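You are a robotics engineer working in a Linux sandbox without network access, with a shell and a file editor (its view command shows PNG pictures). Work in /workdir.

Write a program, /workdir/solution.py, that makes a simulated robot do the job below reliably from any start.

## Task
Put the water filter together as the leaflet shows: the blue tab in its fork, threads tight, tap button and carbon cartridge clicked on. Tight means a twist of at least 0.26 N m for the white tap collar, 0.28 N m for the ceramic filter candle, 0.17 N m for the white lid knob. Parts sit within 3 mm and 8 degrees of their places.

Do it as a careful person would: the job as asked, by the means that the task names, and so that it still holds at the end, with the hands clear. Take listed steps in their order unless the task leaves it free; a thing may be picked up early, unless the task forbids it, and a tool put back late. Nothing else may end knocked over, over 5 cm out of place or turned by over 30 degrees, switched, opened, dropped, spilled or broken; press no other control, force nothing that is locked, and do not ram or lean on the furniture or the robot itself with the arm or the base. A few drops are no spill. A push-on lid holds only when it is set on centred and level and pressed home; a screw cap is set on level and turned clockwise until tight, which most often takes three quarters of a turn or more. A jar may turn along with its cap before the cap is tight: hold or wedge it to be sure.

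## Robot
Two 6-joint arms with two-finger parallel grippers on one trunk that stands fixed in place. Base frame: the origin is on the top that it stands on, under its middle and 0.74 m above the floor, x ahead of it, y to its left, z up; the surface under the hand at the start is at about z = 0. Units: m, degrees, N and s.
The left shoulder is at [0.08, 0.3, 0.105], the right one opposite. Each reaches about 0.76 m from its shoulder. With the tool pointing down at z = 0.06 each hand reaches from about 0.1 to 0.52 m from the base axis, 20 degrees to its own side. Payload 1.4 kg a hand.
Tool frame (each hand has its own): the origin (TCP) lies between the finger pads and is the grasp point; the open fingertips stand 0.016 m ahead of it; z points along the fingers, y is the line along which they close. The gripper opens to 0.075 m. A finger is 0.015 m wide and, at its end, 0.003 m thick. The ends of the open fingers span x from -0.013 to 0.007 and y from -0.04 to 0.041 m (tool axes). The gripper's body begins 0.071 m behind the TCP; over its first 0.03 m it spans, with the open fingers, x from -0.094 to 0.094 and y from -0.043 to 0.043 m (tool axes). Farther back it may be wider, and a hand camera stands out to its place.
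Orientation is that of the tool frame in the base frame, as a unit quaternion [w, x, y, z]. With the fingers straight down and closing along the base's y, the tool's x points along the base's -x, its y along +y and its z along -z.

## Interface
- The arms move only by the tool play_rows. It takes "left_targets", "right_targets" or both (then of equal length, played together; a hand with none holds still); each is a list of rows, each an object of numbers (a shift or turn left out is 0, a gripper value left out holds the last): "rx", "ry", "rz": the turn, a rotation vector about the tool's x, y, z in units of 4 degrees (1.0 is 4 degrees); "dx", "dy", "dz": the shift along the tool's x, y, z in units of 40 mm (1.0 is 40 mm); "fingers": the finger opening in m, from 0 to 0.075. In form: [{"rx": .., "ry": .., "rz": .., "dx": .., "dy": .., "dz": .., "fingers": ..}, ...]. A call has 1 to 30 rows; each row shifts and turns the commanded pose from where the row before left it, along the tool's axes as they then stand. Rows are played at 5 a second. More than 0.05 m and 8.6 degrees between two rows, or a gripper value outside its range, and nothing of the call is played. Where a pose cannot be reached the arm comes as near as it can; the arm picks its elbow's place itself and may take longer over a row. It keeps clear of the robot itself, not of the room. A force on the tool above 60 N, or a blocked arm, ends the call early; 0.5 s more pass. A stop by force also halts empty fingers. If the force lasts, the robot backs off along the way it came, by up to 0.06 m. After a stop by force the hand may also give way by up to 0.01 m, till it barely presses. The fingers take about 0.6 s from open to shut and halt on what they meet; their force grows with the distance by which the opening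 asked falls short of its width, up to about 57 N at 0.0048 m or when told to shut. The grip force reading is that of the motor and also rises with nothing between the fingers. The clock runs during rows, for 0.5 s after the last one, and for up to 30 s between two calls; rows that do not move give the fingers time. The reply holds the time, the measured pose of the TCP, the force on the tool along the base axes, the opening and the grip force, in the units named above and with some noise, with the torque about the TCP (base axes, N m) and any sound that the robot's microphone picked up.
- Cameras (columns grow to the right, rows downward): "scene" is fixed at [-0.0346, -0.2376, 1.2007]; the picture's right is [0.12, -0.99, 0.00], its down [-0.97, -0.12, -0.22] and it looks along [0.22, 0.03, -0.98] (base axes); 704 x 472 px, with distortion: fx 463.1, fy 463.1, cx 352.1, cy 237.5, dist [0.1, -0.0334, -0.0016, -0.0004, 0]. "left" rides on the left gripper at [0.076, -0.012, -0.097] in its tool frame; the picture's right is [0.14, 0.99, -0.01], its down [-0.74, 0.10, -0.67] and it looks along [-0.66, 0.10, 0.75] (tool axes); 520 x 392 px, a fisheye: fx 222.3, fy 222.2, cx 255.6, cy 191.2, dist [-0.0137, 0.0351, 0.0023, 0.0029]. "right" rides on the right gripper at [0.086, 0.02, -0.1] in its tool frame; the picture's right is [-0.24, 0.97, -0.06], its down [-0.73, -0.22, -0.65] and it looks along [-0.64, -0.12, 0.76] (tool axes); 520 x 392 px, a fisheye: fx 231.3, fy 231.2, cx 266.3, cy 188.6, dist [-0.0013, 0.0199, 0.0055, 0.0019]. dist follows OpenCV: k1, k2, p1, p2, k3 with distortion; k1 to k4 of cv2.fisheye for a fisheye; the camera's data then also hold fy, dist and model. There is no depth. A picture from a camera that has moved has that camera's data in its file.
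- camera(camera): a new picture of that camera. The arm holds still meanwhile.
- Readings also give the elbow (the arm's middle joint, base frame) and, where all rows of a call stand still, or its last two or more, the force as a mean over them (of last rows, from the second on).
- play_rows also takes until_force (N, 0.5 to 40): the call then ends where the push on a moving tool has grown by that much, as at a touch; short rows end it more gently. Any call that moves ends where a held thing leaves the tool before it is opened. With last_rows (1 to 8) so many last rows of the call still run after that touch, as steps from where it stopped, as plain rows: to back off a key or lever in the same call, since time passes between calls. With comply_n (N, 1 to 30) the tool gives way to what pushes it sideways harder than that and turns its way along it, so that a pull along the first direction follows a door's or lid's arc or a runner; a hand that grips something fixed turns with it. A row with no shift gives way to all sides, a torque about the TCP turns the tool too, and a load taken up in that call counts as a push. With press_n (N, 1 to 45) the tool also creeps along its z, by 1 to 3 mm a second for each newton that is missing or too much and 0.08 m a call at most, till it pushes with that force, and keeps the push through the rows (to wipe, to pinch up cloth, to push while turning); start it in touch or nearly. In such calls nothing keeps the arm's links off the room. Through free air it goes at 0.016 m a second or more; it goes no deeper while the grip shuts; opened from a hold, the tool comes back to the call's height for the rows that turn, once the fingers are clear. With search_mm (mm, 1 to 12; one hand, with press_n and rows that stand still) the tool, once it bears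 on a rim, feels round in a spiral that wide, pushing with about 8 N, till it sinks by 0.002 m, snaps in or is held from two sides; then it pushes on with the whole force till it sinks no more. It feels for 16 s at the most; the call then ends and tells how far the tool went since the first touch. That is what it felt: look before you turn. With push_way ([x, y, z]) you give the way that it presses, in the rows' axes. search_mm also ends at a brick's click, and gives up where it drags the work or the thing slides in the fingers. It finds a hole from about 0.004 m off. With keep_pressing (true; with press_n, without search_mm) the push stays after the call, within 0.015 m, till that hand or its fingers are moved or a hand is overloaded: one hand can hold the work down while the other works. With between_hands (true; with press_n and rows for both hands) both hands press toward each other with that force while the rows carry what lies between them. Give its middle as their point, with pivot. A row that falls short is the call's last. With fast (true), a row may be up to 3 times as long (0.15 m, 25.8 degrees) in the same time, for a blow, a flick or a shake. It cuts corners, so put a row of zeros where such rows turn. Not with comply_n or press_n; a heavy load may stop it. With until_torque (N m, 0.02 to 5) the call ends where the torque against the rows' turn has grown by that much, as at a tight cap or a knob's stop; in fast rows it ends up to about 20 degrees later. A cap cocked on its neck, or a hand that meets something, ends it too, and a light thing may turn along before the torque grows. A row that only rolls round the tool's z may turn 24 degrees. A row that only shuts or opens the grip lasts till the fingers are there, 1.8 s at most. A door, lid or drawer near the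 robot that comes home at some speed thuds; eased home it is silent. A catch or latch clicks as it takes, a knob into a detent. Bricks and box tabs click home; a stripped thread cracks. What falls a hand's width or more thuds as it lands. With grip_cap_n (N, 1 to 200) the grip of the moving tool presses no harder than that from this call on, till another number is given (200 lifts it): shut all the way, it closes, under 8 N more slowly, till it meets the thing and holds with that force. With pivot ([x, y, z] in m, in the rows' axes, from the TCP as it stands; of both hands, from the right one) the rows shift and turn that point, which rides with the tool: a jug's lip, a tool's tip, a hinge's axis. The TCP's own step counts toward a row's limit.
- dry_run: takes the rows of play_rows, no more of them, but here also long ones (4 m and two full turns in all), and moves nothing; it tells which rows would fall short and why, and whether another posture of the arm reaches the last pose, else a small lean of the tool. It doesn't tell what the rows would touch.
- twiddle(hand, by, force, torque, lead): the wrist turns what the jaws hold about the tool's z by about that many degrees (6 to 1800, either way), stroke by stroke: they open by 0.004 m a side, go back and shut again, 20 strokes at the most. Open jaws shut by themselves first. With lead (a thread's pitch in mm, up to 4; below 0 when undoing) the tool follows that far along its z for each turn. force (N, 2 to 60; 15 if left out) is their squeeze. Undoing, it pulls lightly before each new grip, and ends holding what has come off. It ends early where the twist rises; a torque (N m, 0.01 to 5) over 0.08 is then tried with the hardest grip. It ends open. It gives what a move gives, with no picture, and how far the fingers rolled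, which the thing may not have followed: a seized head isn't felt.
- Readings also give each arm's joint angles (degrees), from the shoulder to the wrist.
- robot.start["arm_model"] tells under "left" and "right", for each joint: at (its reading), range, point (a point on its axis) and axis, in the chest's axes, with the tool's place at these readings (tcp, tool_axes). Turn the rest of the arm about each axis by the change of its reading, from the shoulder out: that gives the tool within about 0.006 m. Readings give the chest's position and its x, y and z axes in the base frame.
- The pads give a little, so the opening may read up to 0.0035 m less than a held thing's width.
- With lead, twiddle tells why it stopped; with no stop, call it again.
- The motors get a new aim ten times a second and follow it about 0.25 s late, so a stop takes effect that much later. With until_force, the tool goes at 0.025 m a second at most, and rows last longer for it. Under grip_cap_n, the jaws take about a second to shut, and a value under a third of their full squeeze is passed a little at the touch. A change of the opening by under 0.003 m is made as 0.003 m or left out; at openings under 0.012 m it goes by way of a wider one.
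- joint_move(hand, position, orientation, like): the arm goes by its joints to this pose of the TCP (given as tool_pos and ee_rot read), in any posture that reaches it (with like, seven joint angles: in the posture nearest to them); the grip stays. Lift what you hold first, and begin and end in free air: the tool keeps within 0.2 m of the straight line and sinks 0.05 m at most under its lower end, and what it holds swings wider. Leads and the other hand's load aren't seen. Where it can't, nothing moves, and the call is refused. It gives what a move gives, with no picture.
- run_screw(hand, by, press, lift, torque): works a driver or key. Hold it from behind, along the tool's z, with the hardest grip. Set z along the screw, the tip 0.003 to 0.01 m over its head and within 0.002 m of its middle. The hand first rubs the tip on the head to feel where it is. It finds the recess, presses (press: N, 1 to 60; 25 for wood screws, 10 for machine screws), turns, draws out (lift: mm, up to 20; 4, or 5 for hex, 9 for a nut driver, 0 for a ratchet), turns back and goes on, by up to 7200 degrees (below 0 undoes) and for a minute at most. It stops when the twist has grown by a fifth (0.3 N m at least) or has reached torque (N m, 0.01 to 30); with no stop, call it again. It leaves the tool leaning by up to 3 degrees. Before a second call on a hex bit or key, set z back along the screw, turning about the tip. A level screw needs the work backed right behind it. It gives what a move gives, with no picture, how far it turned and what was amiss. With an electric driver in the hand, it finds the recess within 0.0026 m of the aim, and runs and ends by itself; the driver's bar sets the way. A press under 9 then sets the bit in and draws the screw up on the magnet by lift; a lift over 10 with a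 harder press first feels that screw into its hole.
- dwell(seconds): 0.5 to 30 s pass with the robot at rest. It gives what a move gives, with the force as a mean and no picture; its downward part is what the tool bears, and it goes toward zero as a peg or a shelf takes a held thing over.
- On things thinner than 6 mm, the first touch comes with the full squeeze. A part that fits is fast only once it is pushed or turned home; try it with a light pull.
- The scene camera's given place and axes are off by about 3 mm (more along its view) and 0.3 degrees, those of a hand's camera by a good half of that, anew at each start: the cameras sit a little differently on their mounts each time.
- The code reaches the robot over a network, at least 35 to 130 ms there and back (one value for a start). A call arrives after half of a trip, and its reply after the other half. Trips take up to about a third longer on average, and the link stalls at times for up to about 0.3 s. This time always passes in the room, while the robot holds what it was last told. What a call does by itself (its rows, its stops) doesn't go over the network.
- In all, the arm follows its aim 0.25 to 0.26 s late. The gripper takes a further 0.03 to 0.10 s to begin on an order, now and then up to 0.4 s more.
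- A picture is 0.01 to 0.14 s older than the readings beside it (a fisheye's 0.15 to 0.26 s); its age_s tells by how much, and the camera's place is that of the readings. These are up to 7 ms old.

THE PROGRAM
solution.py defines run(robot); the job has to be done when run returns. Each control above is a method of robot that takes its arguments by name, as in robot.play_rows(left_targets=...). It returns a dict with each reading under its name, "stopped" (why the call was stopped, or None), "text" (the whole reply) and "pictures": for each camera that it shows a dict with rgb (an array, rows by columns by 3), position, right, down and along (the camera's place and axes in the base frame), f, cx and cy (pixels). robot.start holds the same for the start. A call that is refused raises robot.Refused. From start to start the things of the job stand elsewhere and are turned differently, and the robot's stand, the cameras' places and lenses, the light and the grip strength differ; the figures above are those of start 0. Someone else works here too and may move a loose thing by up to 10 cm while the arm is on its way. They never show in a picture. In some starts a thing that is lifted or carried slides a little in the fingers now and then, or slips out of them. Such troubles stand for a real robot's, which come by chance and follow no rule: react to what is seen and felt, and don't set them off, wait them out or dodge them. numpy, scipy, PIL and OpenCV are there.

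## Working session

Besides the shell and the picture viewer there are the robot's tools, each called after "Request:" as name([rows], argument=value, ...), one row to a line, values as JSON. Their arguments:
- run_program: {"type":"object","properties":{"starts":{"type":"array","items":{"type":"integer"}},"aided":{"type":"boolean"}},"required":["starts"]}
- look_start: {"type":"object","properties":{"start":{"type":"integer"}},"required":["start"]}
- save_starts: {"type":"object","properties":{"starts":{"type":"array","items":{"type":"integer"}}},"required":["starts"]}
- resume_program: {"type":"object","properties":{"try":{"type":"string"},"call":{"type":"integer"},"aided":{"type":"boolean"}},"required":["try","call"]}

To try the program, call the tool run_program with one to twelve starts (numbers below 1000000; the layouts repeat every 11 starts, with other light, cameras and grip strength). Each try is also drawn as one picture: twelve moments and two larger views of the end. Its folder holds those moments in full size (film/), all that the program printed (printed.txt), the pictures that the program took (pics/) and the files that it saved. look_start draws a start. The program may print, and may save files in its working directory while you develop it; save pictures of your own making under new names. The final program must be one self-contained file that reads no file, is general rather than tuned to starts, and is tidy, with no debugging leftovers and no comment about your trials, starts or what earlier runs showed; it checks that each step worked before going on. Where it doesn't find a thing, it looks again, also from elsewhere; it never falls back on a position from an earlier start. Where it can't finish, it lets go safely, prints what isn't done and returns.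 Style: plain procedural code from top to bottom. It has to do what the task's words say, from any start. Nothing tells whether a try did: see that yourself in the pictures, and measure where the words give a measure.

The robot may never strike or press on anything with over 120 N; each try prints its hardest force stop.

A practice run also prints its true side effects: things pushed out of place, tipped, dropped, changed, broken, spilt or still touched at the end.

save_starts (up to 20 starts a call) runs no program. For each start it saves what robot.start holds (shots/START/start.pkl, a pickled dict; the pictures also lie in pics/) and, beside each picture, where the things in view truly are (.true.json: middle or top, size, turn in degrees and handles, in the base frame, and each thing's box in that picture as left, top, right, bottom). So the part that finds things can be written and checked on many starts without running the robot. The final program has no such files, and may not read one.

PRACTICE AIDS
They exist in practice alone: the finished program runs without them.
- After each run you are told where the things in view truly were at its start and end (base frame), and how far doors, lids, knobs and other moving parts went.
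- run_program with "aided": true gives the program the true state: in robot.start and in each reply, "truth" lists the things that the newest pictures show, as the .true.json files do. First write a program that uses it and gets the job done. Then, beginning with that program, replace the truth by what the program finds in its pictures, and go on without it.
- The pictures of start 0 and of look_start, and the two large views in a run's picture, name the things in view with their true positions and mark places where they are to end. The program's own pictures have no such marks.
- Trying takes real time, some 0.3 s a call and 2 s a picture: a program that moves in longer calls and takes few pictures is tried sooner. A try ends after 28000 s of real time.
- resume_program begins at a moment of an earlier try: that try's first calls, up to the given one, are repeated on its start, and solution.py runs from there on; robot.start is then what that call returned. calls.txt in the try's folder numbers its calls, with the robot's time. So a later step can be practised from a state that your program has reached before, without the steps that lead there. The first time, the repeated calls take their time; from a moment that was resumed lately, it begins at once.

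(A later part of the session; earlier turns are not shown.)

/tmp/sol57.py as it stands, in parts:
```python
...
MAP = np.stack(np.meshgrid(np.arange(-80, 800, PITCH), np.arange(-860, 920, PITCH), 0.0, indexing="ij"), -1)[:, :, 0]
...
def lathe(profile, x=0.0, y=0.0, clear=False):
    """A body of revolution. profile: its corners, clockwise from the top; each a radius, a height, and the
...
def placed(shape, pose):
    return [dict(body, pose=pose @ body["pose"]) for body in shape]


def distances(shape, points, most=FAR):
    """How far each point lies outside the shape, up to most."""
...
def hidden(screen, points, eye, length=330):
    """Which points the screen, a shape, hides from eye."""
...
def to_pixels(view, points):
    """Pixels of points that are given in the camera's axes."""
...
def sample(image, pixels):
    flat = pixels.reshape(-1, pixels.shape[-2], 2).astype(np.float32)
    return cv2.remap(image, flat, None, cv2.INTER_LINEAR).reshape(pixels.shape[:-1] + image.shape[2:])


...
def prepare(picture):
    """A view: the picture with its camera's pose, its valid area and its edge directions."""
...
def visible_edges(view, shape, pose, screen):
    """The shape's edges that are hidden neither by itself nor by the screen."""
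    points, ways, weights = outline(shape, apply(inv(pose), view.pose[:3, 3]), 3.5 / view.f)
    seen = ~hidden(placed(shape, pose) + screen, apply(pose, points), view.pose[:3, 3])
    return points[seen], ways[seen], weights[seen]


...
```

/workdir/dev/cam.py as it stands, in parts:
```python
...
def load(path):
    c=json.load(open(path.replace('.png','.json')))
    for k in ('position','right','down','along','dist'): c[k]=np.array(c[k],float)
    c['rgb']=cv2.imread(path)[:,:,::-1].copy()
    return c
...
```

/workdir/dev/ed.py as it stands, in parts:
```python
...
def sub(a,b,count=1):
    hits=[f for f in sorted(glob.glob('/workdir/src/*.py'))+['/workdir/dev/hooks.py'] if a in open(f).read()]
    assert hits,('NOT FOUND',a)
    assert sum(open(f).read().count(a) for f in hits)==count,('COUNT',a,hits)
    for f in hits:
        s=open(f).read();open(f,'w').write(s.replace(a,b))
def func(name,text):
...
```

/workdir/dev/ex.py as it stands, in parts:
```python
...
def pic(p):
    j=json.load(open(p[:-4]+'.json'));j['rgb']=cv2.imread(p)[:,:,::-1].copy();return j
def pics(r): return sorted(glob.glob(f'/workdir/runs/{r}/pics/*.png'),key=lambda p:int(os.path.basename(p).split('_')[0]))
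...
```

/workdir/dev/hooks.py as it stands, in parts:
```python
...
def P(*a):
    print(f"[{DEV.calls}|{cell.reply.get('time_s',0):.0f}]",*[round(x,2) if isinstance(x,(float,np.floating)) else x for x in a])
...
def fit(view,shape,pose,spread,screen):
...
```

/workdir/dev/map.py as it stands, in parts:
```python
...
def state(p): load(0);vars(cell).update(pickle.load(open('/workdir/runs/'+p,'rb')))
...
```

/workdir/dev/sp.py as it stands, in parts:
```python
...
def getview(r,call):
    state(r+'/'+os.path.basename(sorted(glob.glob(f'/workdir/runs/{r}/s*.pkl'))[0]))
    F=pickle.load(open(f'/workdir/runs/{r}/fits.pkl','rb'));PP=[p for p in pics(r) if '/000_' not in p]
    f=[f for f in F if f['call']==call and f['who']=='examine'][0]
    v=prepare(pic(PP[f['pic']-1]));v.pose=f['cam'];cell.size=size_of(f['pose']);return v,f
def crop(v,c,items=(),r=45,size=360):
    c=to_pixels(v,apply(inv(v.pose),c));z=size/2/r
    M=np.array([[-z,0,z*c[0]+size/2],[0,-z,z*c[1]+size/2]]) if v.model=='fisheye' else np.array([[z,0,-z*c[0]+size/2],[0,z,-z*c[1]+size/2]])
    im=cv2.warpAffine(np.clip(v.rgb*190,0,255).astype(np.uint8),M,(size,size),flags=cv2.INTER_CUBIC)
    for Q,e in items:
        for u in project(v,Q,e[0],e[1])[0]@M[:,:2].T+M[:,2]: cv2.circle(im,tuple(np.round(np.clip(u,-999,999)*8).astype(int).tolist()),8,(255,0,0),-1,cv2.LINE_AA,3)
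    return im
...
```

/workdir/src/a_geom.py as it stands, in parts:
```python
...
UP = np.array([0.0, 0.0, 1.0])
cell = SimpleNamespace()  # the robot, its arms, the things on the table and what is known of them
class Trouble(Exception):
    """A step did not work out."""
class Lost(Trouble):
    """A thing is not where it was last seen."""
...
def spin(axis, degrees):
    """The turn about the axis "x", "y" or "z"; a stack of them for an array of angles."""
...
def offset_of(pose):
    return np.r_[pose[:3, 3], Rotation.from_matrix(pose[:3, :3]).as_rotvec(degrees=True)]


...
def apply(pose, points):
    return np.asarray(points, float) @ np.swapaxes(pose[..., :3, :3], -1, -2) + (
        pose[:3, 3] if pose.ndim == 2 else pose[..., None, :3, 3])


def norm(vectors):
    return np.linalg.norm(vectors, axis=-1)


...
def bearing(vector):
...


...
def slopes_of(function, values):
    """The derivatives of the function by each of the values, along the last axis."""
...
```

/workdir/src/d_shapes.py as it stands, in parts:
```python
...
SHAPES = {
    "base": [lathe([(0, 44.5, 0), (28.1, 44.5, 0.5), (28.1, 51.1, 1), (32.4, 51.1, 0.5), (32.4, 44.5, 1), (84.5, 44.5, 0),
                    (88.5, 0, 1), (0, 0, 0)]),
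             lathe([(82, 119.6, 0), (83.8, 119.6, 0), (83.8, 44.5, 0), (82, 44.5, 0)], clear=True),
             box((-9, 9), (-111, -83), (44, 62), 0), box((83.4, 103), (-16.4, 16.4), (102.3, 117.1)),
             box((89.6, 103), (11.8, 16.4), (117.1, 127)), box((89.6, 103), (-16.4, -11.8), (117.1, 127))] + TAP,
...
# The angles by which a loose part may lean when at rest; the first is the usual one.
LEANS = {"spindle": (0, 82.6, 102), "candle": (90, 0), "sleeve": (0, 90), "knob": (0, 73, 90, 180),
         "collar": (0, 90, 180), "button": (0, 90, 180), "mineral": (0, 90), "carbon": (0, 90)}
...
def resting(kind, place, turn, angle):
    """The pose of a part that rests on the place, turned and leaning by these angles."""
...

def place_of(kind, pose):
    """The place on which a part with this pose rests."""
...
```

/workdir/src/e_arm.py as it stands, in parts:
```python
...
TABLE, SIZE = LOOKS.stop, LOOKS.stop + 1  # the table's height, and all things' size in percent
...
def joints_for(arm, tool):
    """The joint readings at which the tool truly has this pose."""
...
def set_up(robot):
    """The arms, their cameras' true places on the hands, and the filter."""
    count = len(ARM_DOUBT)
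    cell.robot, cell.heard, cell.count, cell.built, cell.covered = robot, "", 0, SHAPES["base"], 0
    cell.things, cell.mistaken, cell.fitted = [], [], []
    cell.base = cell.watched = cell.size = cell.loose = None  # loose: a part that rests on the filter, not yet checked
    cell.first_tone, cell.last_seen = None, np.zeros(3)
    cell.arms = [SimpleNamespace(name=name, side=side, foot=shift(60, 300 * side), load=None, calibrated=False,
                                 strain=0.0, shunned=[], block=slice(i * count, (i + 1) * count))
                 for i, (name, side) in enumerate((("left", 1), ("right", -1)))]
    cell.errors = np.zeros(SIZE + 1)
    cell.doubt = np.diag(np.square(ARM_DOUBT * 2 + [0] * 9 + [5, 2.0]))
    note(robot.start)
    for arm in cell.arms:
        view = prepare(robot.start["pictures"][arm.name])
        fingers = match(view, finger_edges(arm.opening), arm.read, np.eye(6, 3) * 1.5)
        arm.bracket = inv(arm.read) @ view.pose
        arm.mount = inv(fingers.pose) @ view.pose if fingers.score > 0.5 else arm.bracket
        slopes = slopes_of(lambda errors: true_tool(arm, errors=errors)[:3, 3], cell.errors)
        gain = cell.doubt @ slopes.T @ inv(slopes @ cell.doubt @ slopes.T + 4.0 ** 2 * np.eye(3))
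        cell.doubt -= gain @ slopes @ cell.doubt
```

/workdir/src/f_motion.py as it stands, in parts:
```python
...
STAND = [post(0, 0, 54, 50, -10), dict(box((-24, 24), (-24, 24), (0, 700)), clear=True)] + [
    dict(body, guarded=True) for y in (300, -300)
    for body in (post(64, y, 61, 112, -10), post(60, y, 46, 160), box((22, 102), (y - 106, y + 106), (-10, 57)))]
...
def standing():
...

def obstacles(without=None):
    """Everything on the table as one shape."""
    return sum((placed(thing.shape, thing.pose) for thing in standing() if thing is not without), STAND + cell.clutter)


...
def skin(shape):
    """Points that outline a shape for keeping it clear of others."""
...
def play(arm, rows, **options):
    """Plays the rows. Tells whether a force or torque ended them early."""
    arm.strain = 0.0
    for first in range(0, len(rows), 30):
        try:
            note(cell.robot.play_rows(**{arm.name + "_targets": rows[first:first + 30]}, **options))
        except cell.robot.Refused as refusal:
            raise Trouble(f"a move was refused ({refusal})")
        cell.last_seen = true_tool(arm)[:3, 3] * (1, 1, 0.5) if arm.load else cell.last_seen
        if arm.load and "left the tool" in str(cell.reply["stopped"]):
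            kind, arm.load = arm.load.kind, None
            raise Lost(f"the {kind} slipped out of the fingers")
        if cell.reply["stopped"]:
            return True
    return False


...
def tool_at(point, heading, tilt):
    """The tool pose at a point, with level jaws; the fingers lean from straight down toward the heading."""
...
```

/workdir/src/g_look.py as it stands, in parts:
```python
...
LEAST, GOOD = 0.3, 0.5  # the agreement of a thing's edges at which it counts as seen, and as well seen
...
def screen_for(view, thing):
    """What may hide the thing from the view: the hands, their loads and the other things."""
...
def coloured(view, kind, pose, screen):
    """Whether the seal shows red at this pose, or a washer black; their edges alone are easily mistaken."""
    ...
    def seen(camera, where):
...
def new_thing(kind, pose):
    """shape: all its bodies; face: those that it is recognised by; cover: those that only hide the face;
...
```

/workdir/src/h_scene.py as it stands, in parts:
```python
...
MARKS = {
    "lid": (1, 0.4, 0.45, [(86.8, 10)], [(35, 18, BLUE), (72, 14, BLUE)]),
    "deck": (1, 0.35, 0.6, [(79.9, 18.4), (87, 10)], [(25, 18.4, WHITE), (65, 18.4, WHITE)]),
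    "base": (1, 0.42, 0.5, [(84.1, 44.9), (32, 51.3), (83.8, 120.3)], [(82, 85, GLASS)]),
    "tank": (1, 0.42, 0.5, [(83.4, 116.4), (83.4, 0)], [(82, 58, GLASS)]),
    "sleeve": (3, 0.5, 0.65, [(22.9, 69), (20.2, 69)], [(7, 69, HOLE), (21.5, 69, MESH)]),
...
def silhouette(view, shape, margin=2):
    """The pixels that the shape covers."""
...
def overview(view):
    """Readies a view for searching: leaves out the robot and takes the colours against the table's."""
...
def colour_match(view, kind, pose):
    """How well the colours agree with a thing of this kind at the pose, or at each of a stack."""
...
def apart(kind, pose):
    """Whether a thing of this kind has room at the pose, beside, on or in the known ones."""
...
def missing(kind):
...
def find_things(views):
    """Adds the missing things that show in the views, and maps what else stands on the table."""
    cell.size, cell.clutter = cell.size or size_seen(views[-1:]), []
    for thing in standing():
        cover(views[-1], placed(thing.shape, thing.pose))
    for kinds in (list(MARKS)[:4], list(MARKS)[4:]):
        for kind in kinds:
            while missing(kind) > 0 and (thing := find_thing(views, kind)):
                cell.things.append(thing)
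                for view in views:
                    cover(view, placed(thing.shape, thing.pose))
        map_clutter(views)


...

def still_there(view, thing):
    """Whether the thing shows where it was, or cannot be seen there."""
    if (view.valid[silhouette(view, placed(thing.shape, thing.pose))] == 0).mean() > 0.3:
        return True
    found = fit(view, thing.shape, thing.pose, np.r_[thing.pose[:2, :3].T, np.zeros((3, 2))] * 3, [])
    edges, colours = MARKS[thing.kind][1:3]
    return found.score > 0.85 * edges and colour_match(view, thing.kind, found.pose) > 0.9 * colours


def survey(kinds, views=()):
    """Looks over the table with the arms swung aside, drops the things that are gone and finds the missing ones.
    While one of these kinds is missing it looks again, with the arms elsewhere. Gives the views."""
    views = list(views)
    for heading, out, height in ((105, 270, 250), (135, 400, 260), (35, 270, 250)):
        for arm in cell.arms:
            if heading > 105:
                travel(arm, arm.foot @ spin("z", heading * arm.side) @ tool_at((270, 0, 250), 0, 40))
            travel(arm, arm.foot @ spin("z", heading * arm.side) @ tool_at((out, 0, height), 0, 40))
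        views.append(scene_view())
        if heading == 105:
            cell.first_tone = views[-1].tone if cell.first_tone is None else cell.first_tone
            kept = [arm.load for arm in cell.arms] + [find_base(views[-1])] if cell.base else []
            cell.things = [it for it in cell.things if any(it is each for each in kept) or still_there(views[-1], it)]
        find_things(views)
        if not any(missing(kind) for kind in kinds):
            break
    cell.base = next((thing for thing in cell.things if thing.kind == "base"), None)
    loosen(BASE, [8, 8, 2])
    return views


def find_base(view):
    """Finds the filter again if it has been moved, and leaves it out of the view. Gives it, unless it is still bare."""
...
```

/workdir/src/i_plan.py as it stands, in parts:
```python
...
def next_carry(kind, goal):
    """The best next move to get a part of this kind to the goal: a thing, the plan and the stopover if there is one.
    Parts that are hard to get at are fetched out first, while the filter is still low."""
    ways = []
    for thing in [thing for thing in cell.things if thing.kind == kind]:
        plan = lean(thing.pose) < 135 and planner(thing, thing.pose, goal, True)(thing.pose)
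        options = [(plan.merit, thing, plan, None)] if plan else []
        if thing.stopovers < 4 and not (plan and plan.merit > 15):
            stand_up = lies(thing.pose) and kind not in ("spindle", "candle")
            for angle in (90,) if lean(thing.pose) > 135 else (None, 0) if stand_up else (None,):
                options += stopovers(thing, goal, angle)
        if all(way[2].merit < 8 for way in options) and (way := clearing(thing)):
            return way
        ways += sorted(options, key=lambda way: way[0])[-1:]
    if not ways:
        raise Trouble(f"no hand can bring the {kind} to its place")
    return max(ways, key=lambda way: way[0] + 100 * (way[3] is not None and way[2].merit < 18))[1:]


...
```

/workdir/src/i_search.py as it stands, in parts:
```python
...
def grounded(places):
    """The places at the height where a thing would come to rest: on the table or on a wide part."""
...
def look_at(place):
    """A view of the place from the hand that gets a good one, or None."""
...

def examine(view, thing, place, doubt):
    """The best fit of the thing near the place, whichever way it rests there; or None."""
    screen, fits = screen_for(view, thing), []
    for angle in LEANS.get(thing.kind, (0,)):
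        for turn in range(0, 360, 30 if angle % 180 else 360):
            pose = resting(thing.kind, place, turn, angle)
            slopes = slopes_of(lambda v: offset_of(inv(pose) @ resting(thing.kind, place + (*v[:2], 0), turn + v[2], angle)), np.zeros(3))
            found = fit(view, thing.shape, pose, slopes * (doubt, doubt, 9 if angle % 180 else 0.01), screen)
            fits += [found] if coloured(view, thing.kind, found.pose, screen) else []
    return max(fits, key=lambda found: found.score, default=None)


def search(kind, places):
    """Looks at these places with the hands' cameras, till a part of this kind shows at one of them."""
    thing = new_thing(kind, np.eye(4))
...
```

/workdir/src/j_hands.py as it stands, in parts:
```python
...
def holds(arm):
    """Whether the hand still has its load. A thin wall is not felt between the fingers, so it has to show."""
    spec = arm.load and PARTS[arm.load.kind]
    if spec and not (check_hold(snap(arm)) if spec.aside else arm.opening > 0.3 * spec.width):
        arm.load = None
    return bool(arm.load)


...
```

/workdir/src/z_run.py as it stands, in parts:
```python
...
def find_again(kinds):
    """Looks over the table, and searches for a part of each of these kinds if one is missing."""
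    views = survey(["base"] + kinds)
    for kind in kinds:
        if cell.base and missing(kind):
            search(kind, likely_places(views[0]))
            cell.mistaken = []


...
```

View /tmp/v.jpg

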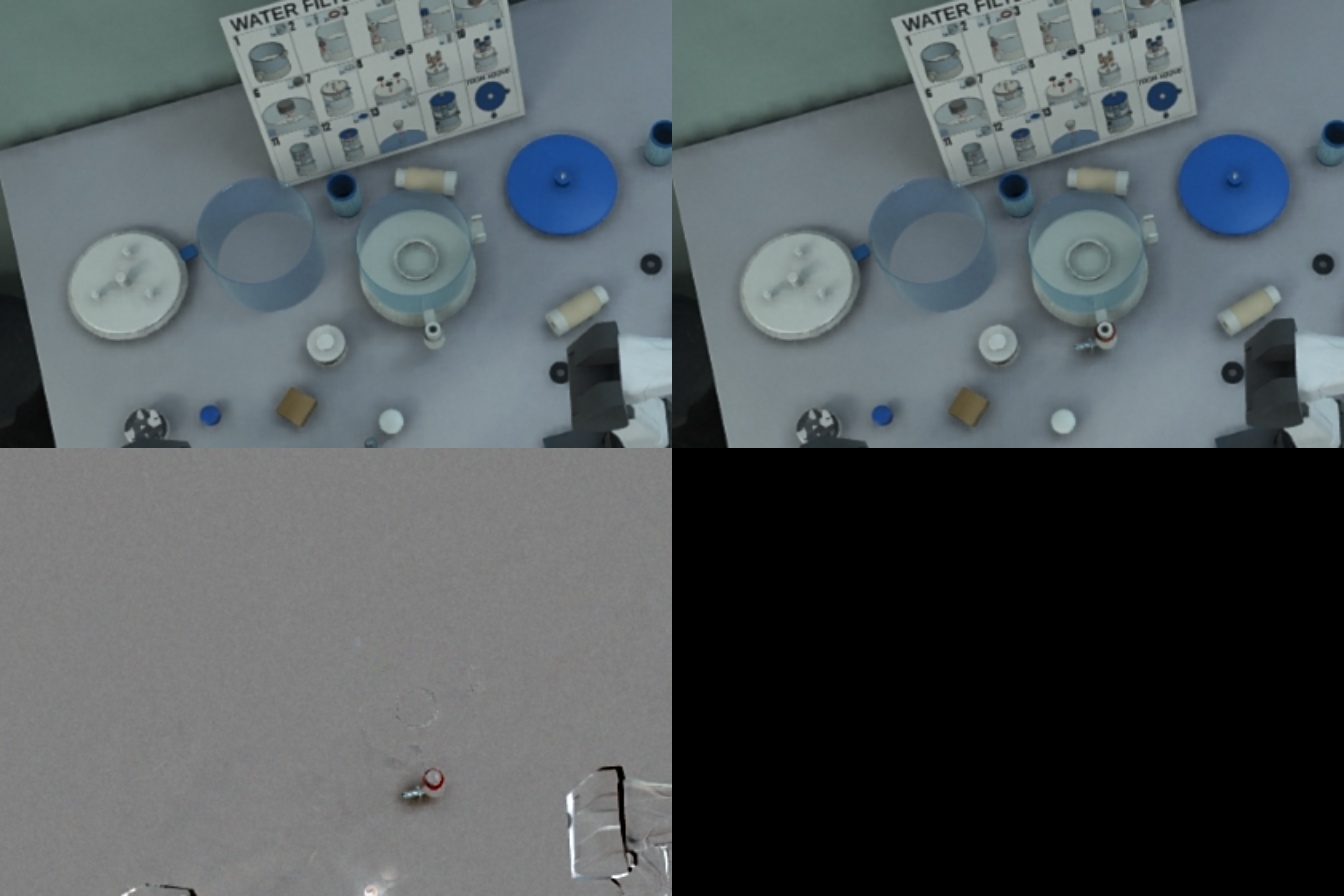

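```bash
cd /workdir && for f in runs/0*/log.txt; do n=$(grep -c "=== STEP" $f); s=$(grep -h "slipped out\|did not come along" $f | sed 's/.*the \([a-z]*\) \(slipped\|did\).*/\1-\2/' | tr '\n' ' '); if [ -n "$s" ] || [ $n -gt 6 ]; then echo "$(dirname $f | cut -c6-) steps $n: $s"; fi; done; grep -h "left the tool" runs/05*/log.txt | cut -c1-250 | head -5
```

```text
036_start6 steps 2: seal-slipped 
042_start3 steps 12: seal-slipped 
042_start5 steps 18: 
042_start6 steps 19: mineral-slipped 
042_start7 steps 12: 
046_start3 steps 0: seal-slipped 
046_start5 steps 0: seal-did 
046_start6 steps 0: seal-did 
046_start7 steps 0: seal-did 
048_start5 steps 0: seal-did 
056_start0 steps 7: deck-slipped 
056_start1 steps 7: 
056_start2 steps 7: 
056_start4 steps 7: deck-slipped 
057_start0 steps 19: washer-slipped candle-slipped lid-slipped 
057_start2 steps 18: 
057_start3 steps 17: seal-slipped 
057_start4 steps 19: candle-slipped 
[315|556]   >> stops so far: 1, the hardest at 88 N | stopped in row 4 (right hand): the held thing left the tool; the commanded pose is now the measured one | stops so far=1, the hardest at 88 N | stopped in row 4 (right hand)=the held thing left th
[416|735]   >> stopped in row 3 (left hand): the held thing left the tool; the commanded pose is now the measured one | stopped in row 3 (left hand)=the held thing left the tool; the commanded pose is now the measured one
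[711|1344]   >> stopped in row 1 (left hand): the held thing left the tool; the commanded pose is now the measured one | stopped in row 1 (left hand)=the held thing left the tool; the commanded pose is now the measured one
[380|678]   >> stopped in row 6 (right hand): the held thing left the tool; the commanded pose is now the measured one
[546|1002]   >> stopped in row 6 (left hand): the held thing left the tool; the commanded pose is now the measured one
```

```bash
cd /workdir && for r in 056_start0 056_start4 057_start0 057_start3 057_start4 042_start6; do echo "## $r"; grep -B4 -A3 "slipped out" runs/$r/log.txt | sed 's/array//g; s/  */ /g' | cut -c1-150; done
```

```text
## 056_start0
[313|554] >> stops so far: 1, the hardest at 88 N | stops so far=1, the hardest at 88 N
[313|555] grip right deck 0 -> None F[-0.6 1. 1.3] T[-0.24, -0.01, -0.01] o15.8 z40.0
[314|555] >> stops so far: 1, the hardest at 88 N | stops so far=1, the hardest at 88 N
[315|556] >> stops so far: 1, the hardest at 88 N | stopped in row 4 (right hand): the held thing left the tool; the commanded pose is now the measure
deck: the deck slipped out of the fingers
[316|558] >> stops so far: 1, the hardest at 88 N | stops so far=1, the hardest at 88 N
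[317|560] >> stops so far: 1, the hardest at 88 N | stops so far=1, the hardest at 88 N
[318|561] >> stops so far: 1, the hardest at 88 N | stops so far=1, the hardest at 88 N
## 056_start4
[707|1338] barred left [436.4 -58.9 34.3] -> False
[707|1338] go_above deck[437. -59. -4.] plan(left w0 t28 20>20 sFalse m32) -> True
[709|1342] grip left deck 0 -> None F[ 0.3 -1.2 1.2] T[0.11, 0.04, -0.01] o15.4 z33.5
[711|1344] >> stopped in row 1 (left hand): the held thing left the tool; the commanded pose is now the measured one | stopped in row 1 (left hand)=th
deck: the deck slipped out of the fingers
[718|1358] survey (base deck) -> None missing []
[718|1358] next_carry deck [350.1 125.7 104.7] -> (deck[437. -59. -4.] plan(left w0 t28 20>20 sFalse m32) None)
[722|1369] >> every row is in reach | every row is in reach=
## 057_start0
[374|668] go_above washer[ 35. 109. 1.] plan(right w0 t24 160>110 sFalse m21) -> True
[377|674] lower right [ 38. 107.9 12.3] 3 -> 6.3 F[ 0.5 -0.4 4.6] T[0.11, -0.09, -0.01] o49.3 z18.6
[378|677] grip right washer 0 -> None F[0.5 0.8 2.6] T[-0.05, 0.01, 0.0] o30.6 z18.7
[380|678] >> stopped in row 6 (right hand): the held thing left the tool; the commanded pose is now the measured one
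washer: the washer slipped out of the fingers
[388|695] survey (base washer) -> None missing []
[388|695] next_carry washer [ 420.5 -140. 132.7] -> (washer[118. 119. 1.] plan(right w0 t24 80>110 sFalse m21) None)
[395|709] barred right [113.9 118.1 18.2] -> False
--
[539|994] barred left [325. 133.3 29.1] -> False
[539|994] go_above candle[370. 173. 20.] plan(left w0 t70 24>80 s100.0 m26) -> True
[544|1001] grip left candle 0 -> None F[-0.1 -0.2 -0.1] T[0.01, -0.02, 0.0] o37.0 z28.6
[546|1002] >> stopped in row 6 (left hand): the held thing left the tool; the commanded pose is now the measured one
candle: the candle slipped out of the fingers
[553|1018] survey (base candle) -> None missing []
[553|1018] next_carry candle [ 421.1 -138.6 138.4] -> (candle[377. 100. 20.] plan(right w180 t94 -24>0 sFalse m18) [ 371. -369. 19.6])
[562|1036] barred right [351.4 49. 30.1] -> False
--
[880|1668] barred right [436.4 56.1 39.5] -> False
[880|1668] go_above lid[439. 59. 1.] plan(right w0 t40 50>100 sFalse m34) -> True
[885|1674] grip right lid 0 -> None F[-0.8 -0.8 -0.1] T[0.05, -0.05, -0.03] o22.1 z40.3
[887|1675] >> stopped in row 4 (right hand): the held thing left the tool; the commanded pose is now the measured one
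lid: the lid slipped out of the fingers
[894|1692] survey (base lid) -> None missing []
[894|1692] next_carry lid [ 424.1 -184.5 234.8] -> (lid[439. 59. 1.] plan(right w0 t40 50>100 sFalse m34) None)
[901|1706] barred right [436. 71.4 39.5] -> False
## 057_start3
[49|103] go_above seal[ 283. -378. -1.] plan(right w0 t20 -20>120 sFalse m33) -> True
[52|108] lower right [ 280.5 -376.9 9.9] 3 -> 7.1 F[-0.9 0.6 5.2] T[-0.11, 0.05, -0.04] o43.7 z17.0
[53|112] grip right seal 0 -> None F[-1.4 -0.2 7.8] T[0.03, -0.07, 0.01] o18.5 z16.9
[55|113] >> stopped in row 9 (right hand): the held thing left the tool; the commanded pose is now the measured one
seal: the seal slipped out of the fingers
[70|146] survey (base seal) -> None missing ['seal']
seal: no seal is to be seen
[85|177] survey (base seal) -> None missing ['seal']
## 057_start4
[481|890] barred left [146.1 198.4 19.6] -> False
[481|890] go_above candle[128. 144. 13.] plan(left w0 t66 12>130 s110.0 m24) -> True
[484|895] grip left candle 0 -> None F[-0.1 -0.1 0.1] T[-0.05, 0.02, 0.01] o35.2 z20.3
[486|896] >> stopped in row 1 (left hand): the held thing left the tool; the commanded pose is now the measured one
candle: the candle slipped out of the fingers
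[494|910] survey (base candle) -> None missing []
[494|910] next_carry candle [371. 181.7 127.5] -> (candle[128. 144. 13.] plan(left w0 t66 24>130 s110.0 m22) None)
[497|918] go_above candle[ 94. 155. 13.] plan(left w0 t66 24>130 s110.0 m22) -> False
## 042_start6
[362|654] next_carry mineral [362.1 1.3 44.1] -> (mineral[340. 224. -1.] plan(left w0 t20 0>40 sFalse m33) None)
[367|663] go_above mineral[339. 220. -1.] plan(left w0 t20 0>40 sFalse m33) -> True
[372|670] grip left mineral 30 0 -> None F[-0.5 0. 10.2] T[-0.02, 0.08, 0.03] o23.6 z46.3
[373|670] >> stopped in row 3 (left hand): the held thing left the tool; the commanded pose is now the measured one | stopped in row 3 (left hand)=the
mineral: the mineral slipped out of the fingers
[380|684] survey (mineral) -> None missing ['knob', 'carbon']
[380|684] next_carry mineral [362.2 1.5 44.1] -> (mineral[334. 226. -1.] plan(left w0 t20 -10>40 sFalse m33) None)
[385|698] go_above mineral[334. 221. -1.] plan(left w0 t20 -10>40 sFalse m33) -> True
```

```bash
cd /workdir && cat > /tmp/e1.py <<'E'
exec(open('/workdir/dev/sp.py').read().split("if __name__=='__main__':\n    A=")[0])
def ridge(v,poses):
    zs=np.array([4,12,20,28,36,44,50,56.])
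    g=cv2.GaussianBlur(np.log(v.image[...,0]+0.05),(0,0),1.0)
    S=lambda pts:sample(g,to_pixels(v,apply(inv(v.pose)@poses,np.array(pts))))
    return S
A=[];B=[]
for r,c,p in(('060_start6',133,(208,0)),('060_start6',143,(208,0)),('060_start8',106,(312,150)),('060_start8',134,(312,150)),('060_start3',214,(491,-445)),('060_start3',216,(491,-445)),('060_start1',123,(285,-58)),('060_start1',126,(285,-58))):
    v,f=getview(r,c);pl=np.r_[p,cell.errors[TABLE]];L=[]
    for turn in range(0,360,15):
        pose=resting('spindle',pl,turn,82.6)
        slopes=slopes_of(lambda u:offset_of(inv(pose)@resting('spindle',pl+(*u[:2],0),turn+u[2],82.6)),np.zeros(3))
        L.append(fit(v,SHAPES['spindle'],pose,slopes*(5,5,6),f['screen']))
    L.sort(key=lambda x:-x.score);x=L[0]
    print(r,c,round(v.noise,4),[(round(y.score,2),round(bearing(y.pose[:3,2])),(place_of('spindle',y.pose)-pl)[:2].round().tolist()) for y in L[:5]])
    A.append(crop(v,pl,[(x.pose,visible_edges(v,SHAPES['spindle'],x.pose,f['screen']))],r=50))
cv2.imwrite('/tmp/v.jpg',np.vstack([np.hstack(A[:4]),np.hstack(A[4:])])[:,:,::-1])
E
python3 /tmp/e1.py
```

```text
060_start6 133 0.0066 [(0.39, -118, [0.0, 3.0]), (0.38, -117, [-0.0, 3.0]), (0.38, -118, [0.0, 3.0]), (0.3, 83, [-5.0, 0.0]), (0.3, 84, [-5.0, 0.0])]
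060_start6 143 0.0062 [(0.44, -119, [-1.0, 3.0]), (0.44, -118, [-1.0, 3.0]), (0.43, -118, [-1.0, 3.0]), (0.25, 51, [-8.0, -1.0]), (0.24, 63, [-6.0, -6.0])]
060_start8 106 0.0041 [(0.43, -86, [-3.0, 4.0]), (0.43, -86, [-3.0, 4.0]), (0.42, -87, [-3.0, 4.0]), (0.42, -87, [-3.0, 4.0]), (0.32, 104, [-1.0, -6.0])]
060_start8 134 0.0045 [(0.49, -86, [-1.0, 2.0]), (0.49, -86, [-1.0, 2.0]), (0.45, -78, [-3.0, -2.0]), (0.39, -76, [-3.0, -1.0]), (0.33, 100, [1.0, -10.0])]
060_start3 214 0.0047 [(0.36, -30, [6.0, 3.0]), (0.36, -31, [6.0, 2.0]), (0.32, 166, [-17.0, 4.0]), (0.32, -24, [3.0, -3.0]), (0.3, 170, [-14.0, 10.0])]
060_start3 216 0.0053 [(0.35, -35, [3.0, 3.0]), (0.33, 64, [10.0, -13.0]), (0.29, 70, [12.0, -13.0]), (0.28, -21, [2.0, 1.0]), (0.27, -33, [1.0, 6.0])]
060_start1 123 0.004 [(0.48, 93, [-1.0, 2.0]), (0.36, 52, [-8.0, -5.0]), (0.35, -41, [10.0, -16.0]), (0.34, -87, [-9.0, 4.0]), (0.32, 49, [-8.0, -4.0])]
060_start1 126 0.0067 [(0.34, 96, [-0.0, 4.0]), (0.31, 89, [-1.0, 1.0]), (0.29, 112, [-4.0, -18.0]), (0.28, -75, [-10.0, -4.0]), (0.26, -102, [0.0, 14.0])]
```

View /tmp/v.jpg

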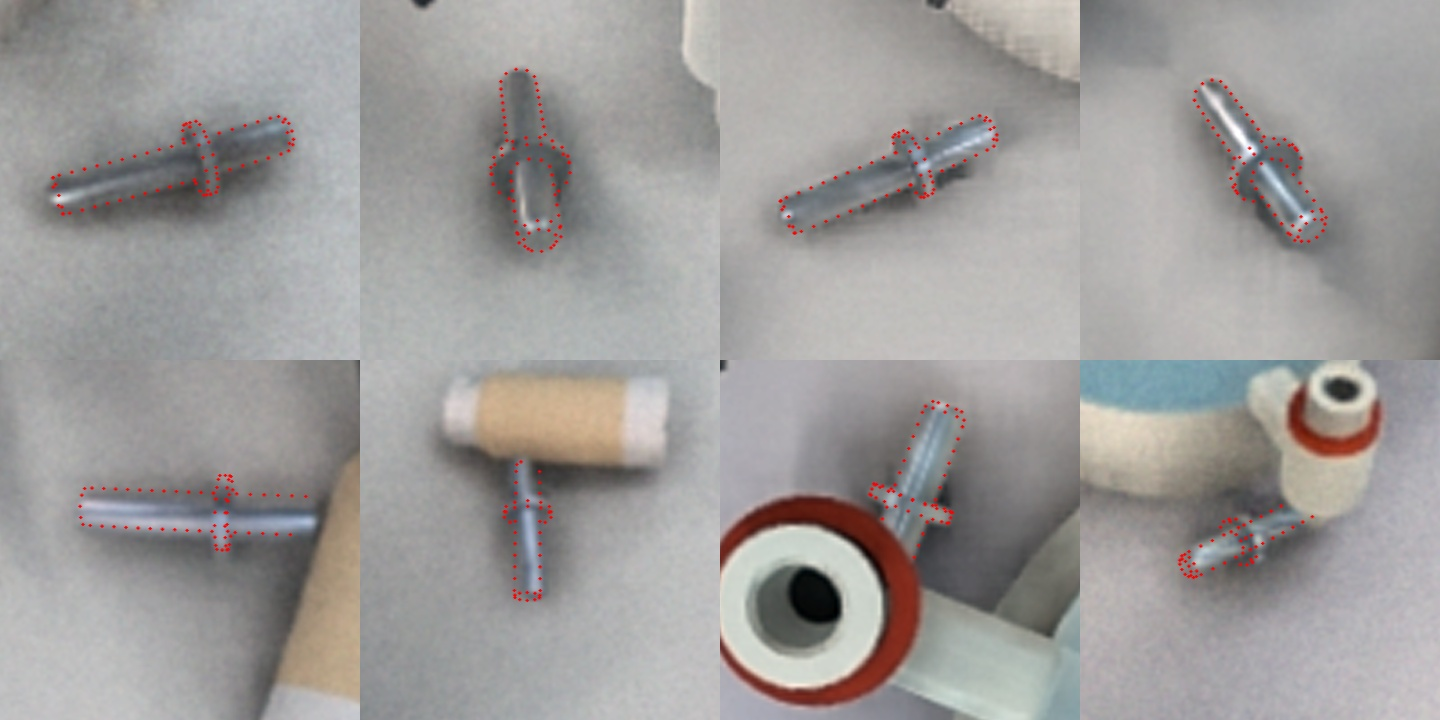

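```bash
cd /workdir && cat > /tmp/e2.py <<'E'
exec(open('/workdir/dev/sp.py').read().split("if __name__=='__main__':\n    A=")[0])
V=[]
for r,c,p,t in(('060_start6',133,(208,3),-118),('060_start6',143,(207,3),-118),('060_start8',106,(309,154),-86),('060_start8',134,(311,152),-86),('060_start3',214,(497,-442),-30),('060_start3',216,(494,-442),-35),('060_start1',123,(284,-56),93),('060_start1',126,(285,-54),96)):
    v,f=getview(r,c);pl=np.r_[p,cell.errors[TABLE]];pose=resting('spindle',pl,t,82.6)
    slopes=slopes_of(lambda u:offset_of(inv(pose)@resting('spindle',pl+(*u[:2],0),t+u[2],82.6)),np.zeros(3))
    V.append((v,pose,slopes*(2,2,3),f['screen']))
U=[];H=[]
for r in ('060_start6','060_start8','060_start3','060_start1','057_start0','057_start2','057_start4'):
    F=pickle.load(open(f'/workdir/runs/{r}/fits.pkl','rb'));PP=[p for p in pics(r) if '/000_' not in p]
    for who,L in(('locate',U),('check_hold',H)):
      for f in [f for f in F if f['shape'][0]['id'][0]=='spindle' and f['who']==who and f['found'].score>0.4][:2]:
        v=prepare(pic(PP[f['pic']-1]));v.pose=f['cam'];L.append((v,f['pose'],f['spread'],f['screen']))
def sh(a,b,c): return [lathe([(0,60.2,0),(a-1.2,60.2,1),(a,58.6,0.5),(a,38,0.5),(b,38,1),(b,35.5,0.5),(c,35.5,0),(c,1,1),(0,0,0)])]
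for a,b,c in((4.8,9.3,4.8),(4.5,9.3,4.5),(4.2,9.3,4.2),(3.9,9.3,3.9),(4.5,8.7,4.5),(4.2,8.7,4.2),(4.5,8.2,4.5),(4.8,8.7,4.2)):
    s=sh(a,b,c);print(a,b,c,*[(lambda x:f'{np.mean(x):.3f} '+' '.join(f'{y*100:.0f}' for y in x)+' |')([fit(v,s,p,sp,sc).score for v,p,sp,sc in L]) for L in (V,U,H)])
E
python3 /tmp/e2.py
```

```text
4.8 9.3 4.8 0.406 38 44 42 49 34 35 48 35 | 0.667 66 65 70 67 59 69 66 69 62 60 74 74 | 0.677 64 60 71 66 73 71 |
4.5 9.3 4.5 0.411 39 46 44 48 37 39 46 30 | 0.670 65 66 69 66 59 69 65 70 64 62 74 75 | 0.664 63 61 71 66 70 67 |
4.2 9.3 4.2 0.418 37 47 45 49 39 41 48 29 | 0.654 62 64 68 61 56 69 62 68 65 62 75 74 | 0.650 60 60 69 65 69 66 |
3.9 9.3 3.9 0.412 37 47 43 51 34 40 48 30 | 0.620 58 60 62 53 46 87 55 63 61 59 70 71 | 0.642 61 57 66 63 70 67 |
4.5 8.7 4.5 0.414 38 43 46 50 39 36 47 33 | 0.646 64 65 68 67 58 49 66 69 63 61 72 75 | 0.667 64 62 68 63 73 70 |
4.2 8.7 4.2 0.418 37 44 47 51 35 39 49 33 | 0.652 61 65 69 64 57 59 64 69 65 63 73 74 | 0.654 61 60 69 66 70 67 |
4.5 8.2 4.5 0.395 38 43 43 46 42 36 40 29 | 0.655 63 64 68 66 55 78 61 67 60 57 73 75 | 0.647 62 59 68 63 69 66 |
4.8 8.7 4.2 0.423 39 48 45 49 39 39 46 34 | 0.626 61 64 68 65 58 37 63 65 64 61 72 73 | 0.670 65 61 70 65 72 70 |
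```

```bash
cd /workdir && cp -r src old/v9 && cat dev/ed.py && cat > /tmp/ed1.py <<'E'
exec(open('/workdir/dev/ed.py').read())
func('likely_places','''def novelty(view):
    """For each pixel of a scene view, how much it speaks for a stray part: most where something new shows,
    less where the first view was hidden, little where this one is."""
    first = cell.first_view
    small = sum((placed(thing.shape, thing.pose) for thing in standing() if thing.shape[0]["high"][0] < 60), [])
    vacated = ndimage.binary_dilation(view.valid > first.valid, iterations=3)
    comparable = (view.unhidden & first.unhidden > 0) & (view.valid == first.valid) & ~vacated
    new = changed(view) & comparable & ~silhouette(view, placed(cell.built[:1] + cell.built[2:], cell.base.pose))
    return np.select([silhouette(view, small), new, view.valid == 0, view.busy & vacated, view.busy], np.float32([0, 1, 0.1, 0.6, 0.1]))


def likely_places(view, signs):
    """The places where a stray part may be; first those with the most signs of it, and near the last part seen."""
    places = grounded(MAP[::2, ::2].reshape(-1, 3))
    pixels = to_pixels(view, apply(inv(view.pose), places + 6 * UP)).reshape(-1, len(MAP[0, ::2]), 2)
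    chance = sample(ndimage.gaussian_filter(signs, 4), pixels).ravel()
    able = (chance > 0.05) & (distances(STAND + cell.clutter[1:], places + 6 * UP) > 5) & (places[:, 0] > 0)
    merit = np.where(able, 900 * np.minimum(chance, 0.4 + 0.3 * chance) - norm(places - cell.last_seen), -np.inf)
    found = []
    while merit.max() > -np.inf and len(found) < 70:
        found.append(places[merit.argmax()])
        merit[norm(places - found[-1]) < 40] = -np.inf
    return np.array(found)
''')
func('examine','''def examine(view, thing, place, doubt):
    """The best fit of the thing near the place, whichever way it rests there; or None.
    A fit counts less if it lies far off or is mostly hidden."""
    screen, fits = screen_for(view, thing), []
    for angle in LEANS.get(thing.kind, (0,)):
        for turn in range(0, 360, 20 if angle % 180 else 360):
            pose = resting(thing.kind, place, turn, angle)
            slopes = slopes_of(lambda v: offset_of(inv(pose) @ resting(thing.kind, place + (*v[:2], 0), turn + v[2], angle)), np.zeros(3))
            found = fit(view, thing.shape, pose, slopes * (doubt, doubt, 7 if angle % 180 else 0.01), screen)
            showing, whole = (len(visible_edges(view, thing.shape, found.pose, before)[0]) for before in (screen, []))
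            found.score = found.score * min(2 * showing / whole, 1) - 0.007 * found.values @ found.values
            fits += [found] if coloured(view, thing.kind, found.pose, screen) else []
    return max(fits, key=lambda found: found.score, default=None)
''')
func('search','''def search(kind, scene):
    """Looks for a part of this kind with the hands' cameras, at the places that the scene view leaves in doubt."""
    thing, signs, most = new_thing(kind, None), novelty(scene), LEAST + 0.08
    places = likely_places(scene, signs)

    def merit(found):
        if not (found and apart(kind, found.pose)):
            return 0
        return found.score + 0.2 * sample(signs, to_pixels(scene, apply(inv(scene.pose) @ found.pose, skin(thing.shape)))[None]).mean()

    for _ in range(12):
        if most > GOOD or not len(places):
            break
        view, near = look_at(places[0]), norm(places - places[0]) < 75
        for place in places[near] if view else ():
            if most < GOOD and merit(found := examine(view, thing, place, 11)) > most - 0.05:
                place = grounded(place_of(kind, found.pose))
                if merit(found := (nearer := look_at(place)) and examine(nearer, thing, place, 5)) > most:
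                    thing.pose, most = found.pose, merit(found)
        places = places[~near]
    cell.things += [thing] * (thing.pose is not None)
''')
func('still_there','''def changed(view):
    """The pixels in which a scene view differs from the first one."""
    ratio = np.log(view.rgb + 0.05) - np.log(cell.first_view.rgb + 0.05)
    return norm(ndimage.gaussian_filter(ratio - np.median(ratio, (0, 1)), (1, 1, 0))) > 0.14


def still_there(view, thing):
    """Whether the thing shows where it was, or cannot be seen there."""
    area = silhouette(view, placed(thing.shape, thing.pose))
    if (view.valid[area] == 0).mean() > 0.3 or (changed(view) | cell.first_view.valid)[area & (view.valid > 0)].mean() < 0.1:
        return True
    found = fit(view, thing.shape, thing.pose, np.r_[thing.pose[:2, :3].T, np.zeros((3, 2))] * 3, [])
    edges, colours = MARKS[thing.kind][1:3]
    return found.score > 0.85 * edges and colour_match(view, thing.kind, found.pose) > 0.9 * colours
''')
sub('''            cell.first_tone = views[-1].tone if cell.first_tone is None else cell.first_tone
''','''            cell.first_view = cell.first_view or views[-1]
''')
sub('''cell.first_tone, cell.last_seen = None, np.zeros(3)''','''cell.first_view, cell.last_seen = None, np.zeros(3)''')
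sub('''cell.things, cell.mistaken, cell.fitted = [], [], []
''','''cell.things, cell.mistaken, cell.fitted = [], [], []
    cell.toppled = set()  # the kinds of which a part may not rest as it did; the scene camera cannot make those out
''')
sub('''            while missing(kind) > 0 and (thing''','''            while missing(kind) > 0 and kind not in cell.toppled and (thing''')
sub('''        if not any(missing(kind) for kind in kinds):''','''        if not any(missing(kind) for kind in set(kinds) - cell.toppled):''')
sub('''            kind, arm.load = arm.load.kind, None
            raise Lost(f"the {kind} slipped out of the fingers")''','''            raise Lost(f"the {lose(arm.load)} slipped out of the fingers")''')
sub('''def obstacles(''','''def lose(thing):
    """Strikes off a part that has fallen, or is not as it seemed. Gives its kind."""
    for arm in cell.arms:
        arm.load = None if arm.load is thing else arm.load
    cell.things = [it for it in cell.things if it is not thing]
    cell.toppled |= {thing.kind} & set(LEANS)
    return thing.kind


def obstacles(''')
sub('''arm.opening > 0.3 * spec.width):
        arm.load = None''','''arm.opening > 0.3 * spec.width):
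        lose(arm.load)''')
sub('''search(kind, likely_places(views[0]))''','''search(kind, views[0])''')
sub('''    if not ways:
        raise Trouble(f"no hand can bring the {kind} to its place")''','''    if not ways:
        cell.last_seen = thing.pose[:3, 3]
        raise Lost(f"no hand can bring the {lose(thing)} to its place")''')
sub('''"spindle": (0, 82.6, 102)''','''"spindle": (0, 82.6)''')
E
python3 /tmp/ed1.py && cat > dev/lp.py <<'E'
# likely places offline: run state-pkl scene-pic kind x y (true) lastx lasty
exec(open('/workdir/dev/sp.py').read().split("if __name__=='__main__':\n    A=")[0])
def aside():
    for arm in cell.arms: arm.joints=joints_for(arm,arm.foot@spin('z',105*arm.side)@tool_at((270,0,250),0,40));arm.load=None
def case(r,st,p,kind,true,last):
    S=sorted(glob.glob(f'/workdir/runs/{r}/pics/*scene.png'),key=lambda p:int(os.path.basename(p).split('_')[0]))
    state(f'{r}/{st}');keep=dict(vars(cell));cell.things=[];cell.fitted=[];cell.toppled=set();cell.base=None;aside()
    v0=overview(prepare(pic(S[1])));find_things([v0]);vars(cell).update(keep);cell.first_view=v0
    lose(min((t for t in cell.things if t.kind==kind),key=lambda t:norm(t.pose[:2,3]-last)));cell.toppled.add(kind)
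    v=overview(prepare(pic(S[p])));n=len(cell.things);kept=[find_base(v)]
    gone=[it.kind for it in cell.things if not(any(it is e for e in kept) or still_there(v,it))];find_things([v]);cell.last_seen=np.r_[last,30]
    s=novelty(v);P=likely_places(v,s);print(r,gone,'true',true,P[:6,:2].astype(int).tolist())
    im=np.clip(v.rgb*150,0,255);im[...,0]+=s*200;return np.uint8(im.clip(0,255))[60:440]
if __name__=='__main__':
    I=[case('060_start6','s1.pkl',2,'spindle',(208,0),(225,0)),case('060_start8','s1.pkl',2,'spindle',(312,150),(306,190)),case('060_start1','s1.pkl',2,'spindle',(285,-58),(281,-22)),case('060_start3','s1.pkl',-1,'spindle',(491,-445),(450,-360))]
    cv2.imwrite('/tmp/v.jpg',np.vstack([np.hstack(I[:2]),np.hstack(I[2:])])[:,:,::-1])
E
python3 dev/lp.py
```

```text
import glob
def sub(a,b,count=1):
    hits=[f for f in sorted(glob.glob('/workdir/src/*.py'))+['/workdir/dev/hooks.py'] if a in open(f).read()]
    assert hits,('NOT FOUND',a)
    assert sum(open(f).read().count(a) for f in hits)==count,('COUNT',a,hits)
    for f in hits:
        s=open(f).read();open(f,'w').write(s.replace(a,b))
def func(name,text):
    import re
    for f in sorted(glob.glob('/workdir/src/*.py')):
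        s=open(f).read();m=re.search(r'^def '+name+r'\(.*?(?=\n\n\n\S|\n?\Z)',s,re.S|re.M)
        if m:
            new=s[:m.start()]+text.strip('\n')+s[m.end():] if text.strip() else s[:m.start()].rstrip('\n')+s[m.end():]
            open(f,'w').write(new);return
    assert 0,('NO FUNC',name)
060_start6 [] true (208, 0) [[220, 48], [220, 92], [220, 132], [28, -76], [36, -116], [40, -156]]
060_start8 [] true (312, 150) [[304, 152], [300, 228], [144, 244], [312, 112], [152, 204], [352, 108]]
060_start1 [] true (285, -58) [[276, -36], [144, 72], [316, -40], [268, -76], [160, 28], [324, -48]]
060_start3 ['sleeve', 'sleeve', 'button'] true (491, -445) [[488, -440], [528, -432], [268, -296], [256, -336], [252, -376], [216, -356]]
```

View /tmp/v.jpg

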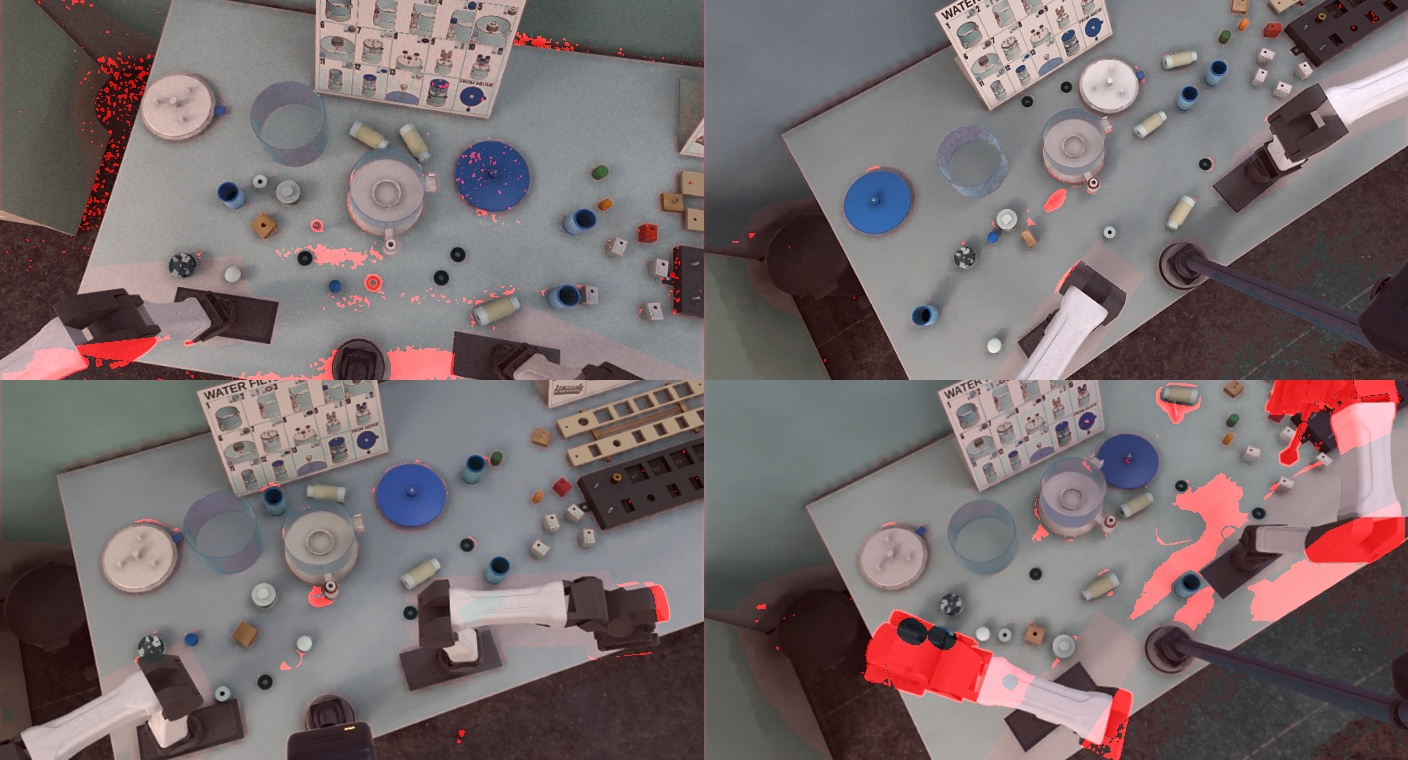

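```bash
cd /workdir && ls runs/060_start6/pics runs/060_start3/pics runs/057_start3/pics | grep scene.png | tr '\n' ' '; grep survey runs/060_start3/log.txt | cut -c1-90; cat > /tmp/ed1.py <<'E'
exec(open('/workdir/dev/ed.py').read())
sub('''    return np.select([silhouette(view, small), new, view.valid == 0, view.busy & vacated, view.busy], np.float32([0, 1, 0.1, 0.6, 0.1]))''',
'''    cases = [silhouette(view, small), new & ndimage.binary_dilation(view.busy, iterations=2), view.busy & vacated & (view.valid > 0),
             new | view.busy | (view.valid == 0)]
    return np.select(cases, np.float32([0, 1, 0.6, 0.1]))''')
sub('''np.log(view.rgb + 0.05) - np.log(cell.first_view.rgb + 0.05)''','''np.log(view.rgb + 0.2) - np.log(cell.first_view.rgb + 0.2)''')
sub('''(1, 1, 0))) > 0.14''','''(1, 1, 0))) > 0.12''')
E
python3 /tmp/ed1.py; python3 - <<'E'
s=open('/workdir/dev/lp.py').read()
s=s.replace("'060_start6','s1.pkl',2","'060_start6','s1.pkl',-1").replace("'060_start3','s1.pkl',-1","'060_start3','s1.pkl',-3")
open('/workdir/dev/lp.py','w').write(s)
E
python3 dev/lp.py
```

```text
000_scene.png 006_scene.png 012_scene.png 076_scene.png 082_scene.png 086_scene.png 094_scene.png 100_scene.png 104_scene.png 126_scene.png 148_scene.png 153_scene.png 315_scene.png 434_scene.png 553_scene.png 000_scene.png 006_scene.png 012_scene.png 046_scene.png 081_scene.png 094_scene.png 190_scene.png 212_scene.png 223_scene.png 234_scene.png 239_scene.png 242_scene.png 000_scene.png 006_scene.png 013_scene.png 051_scene.png 157_scene.png 168_scene.png 179_scene.png 186_scene.png [10|40] survey {'lid': (1, 0.4, 0.45, [(86.8, (view) -> (view view view) missing []
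[37|86] survey (base seal) -> (view) missing ['mineral']
[66|145] survey (base seal) -> (view) missing ['mineral']
[77|170] survey (base seal) -> (view) missing ['mineral']
[163|313] survey (base spindle) -> (view) missing ['mineral']
[183|350] survey (base spindle) -> (view) missing []
[193|380] survey (base spindle) -> (view) missing []
[211|418] survey (base spindle) -> (view view view) missing ['spindle']
060_start6 [] true (208, 0) [[208, -8], [216, 32], [252, -16], [292, 48], [288, -4], [296, 36]]
060_start8 [] true (312, 150) [[304, 156], [144, 244], [308, 116], [152, 204], [348, 108], [304, 196]]
060_start1 [] true (285, -58) [[276, -44], [316, -44], [324, -48], [164, 28], [348, -16], [296, -80]]
060_start3 [] true (491, -445) [[496, -440], [536, -432], [476, -476], [464, -416], [448, -304], [488, -308]]
```

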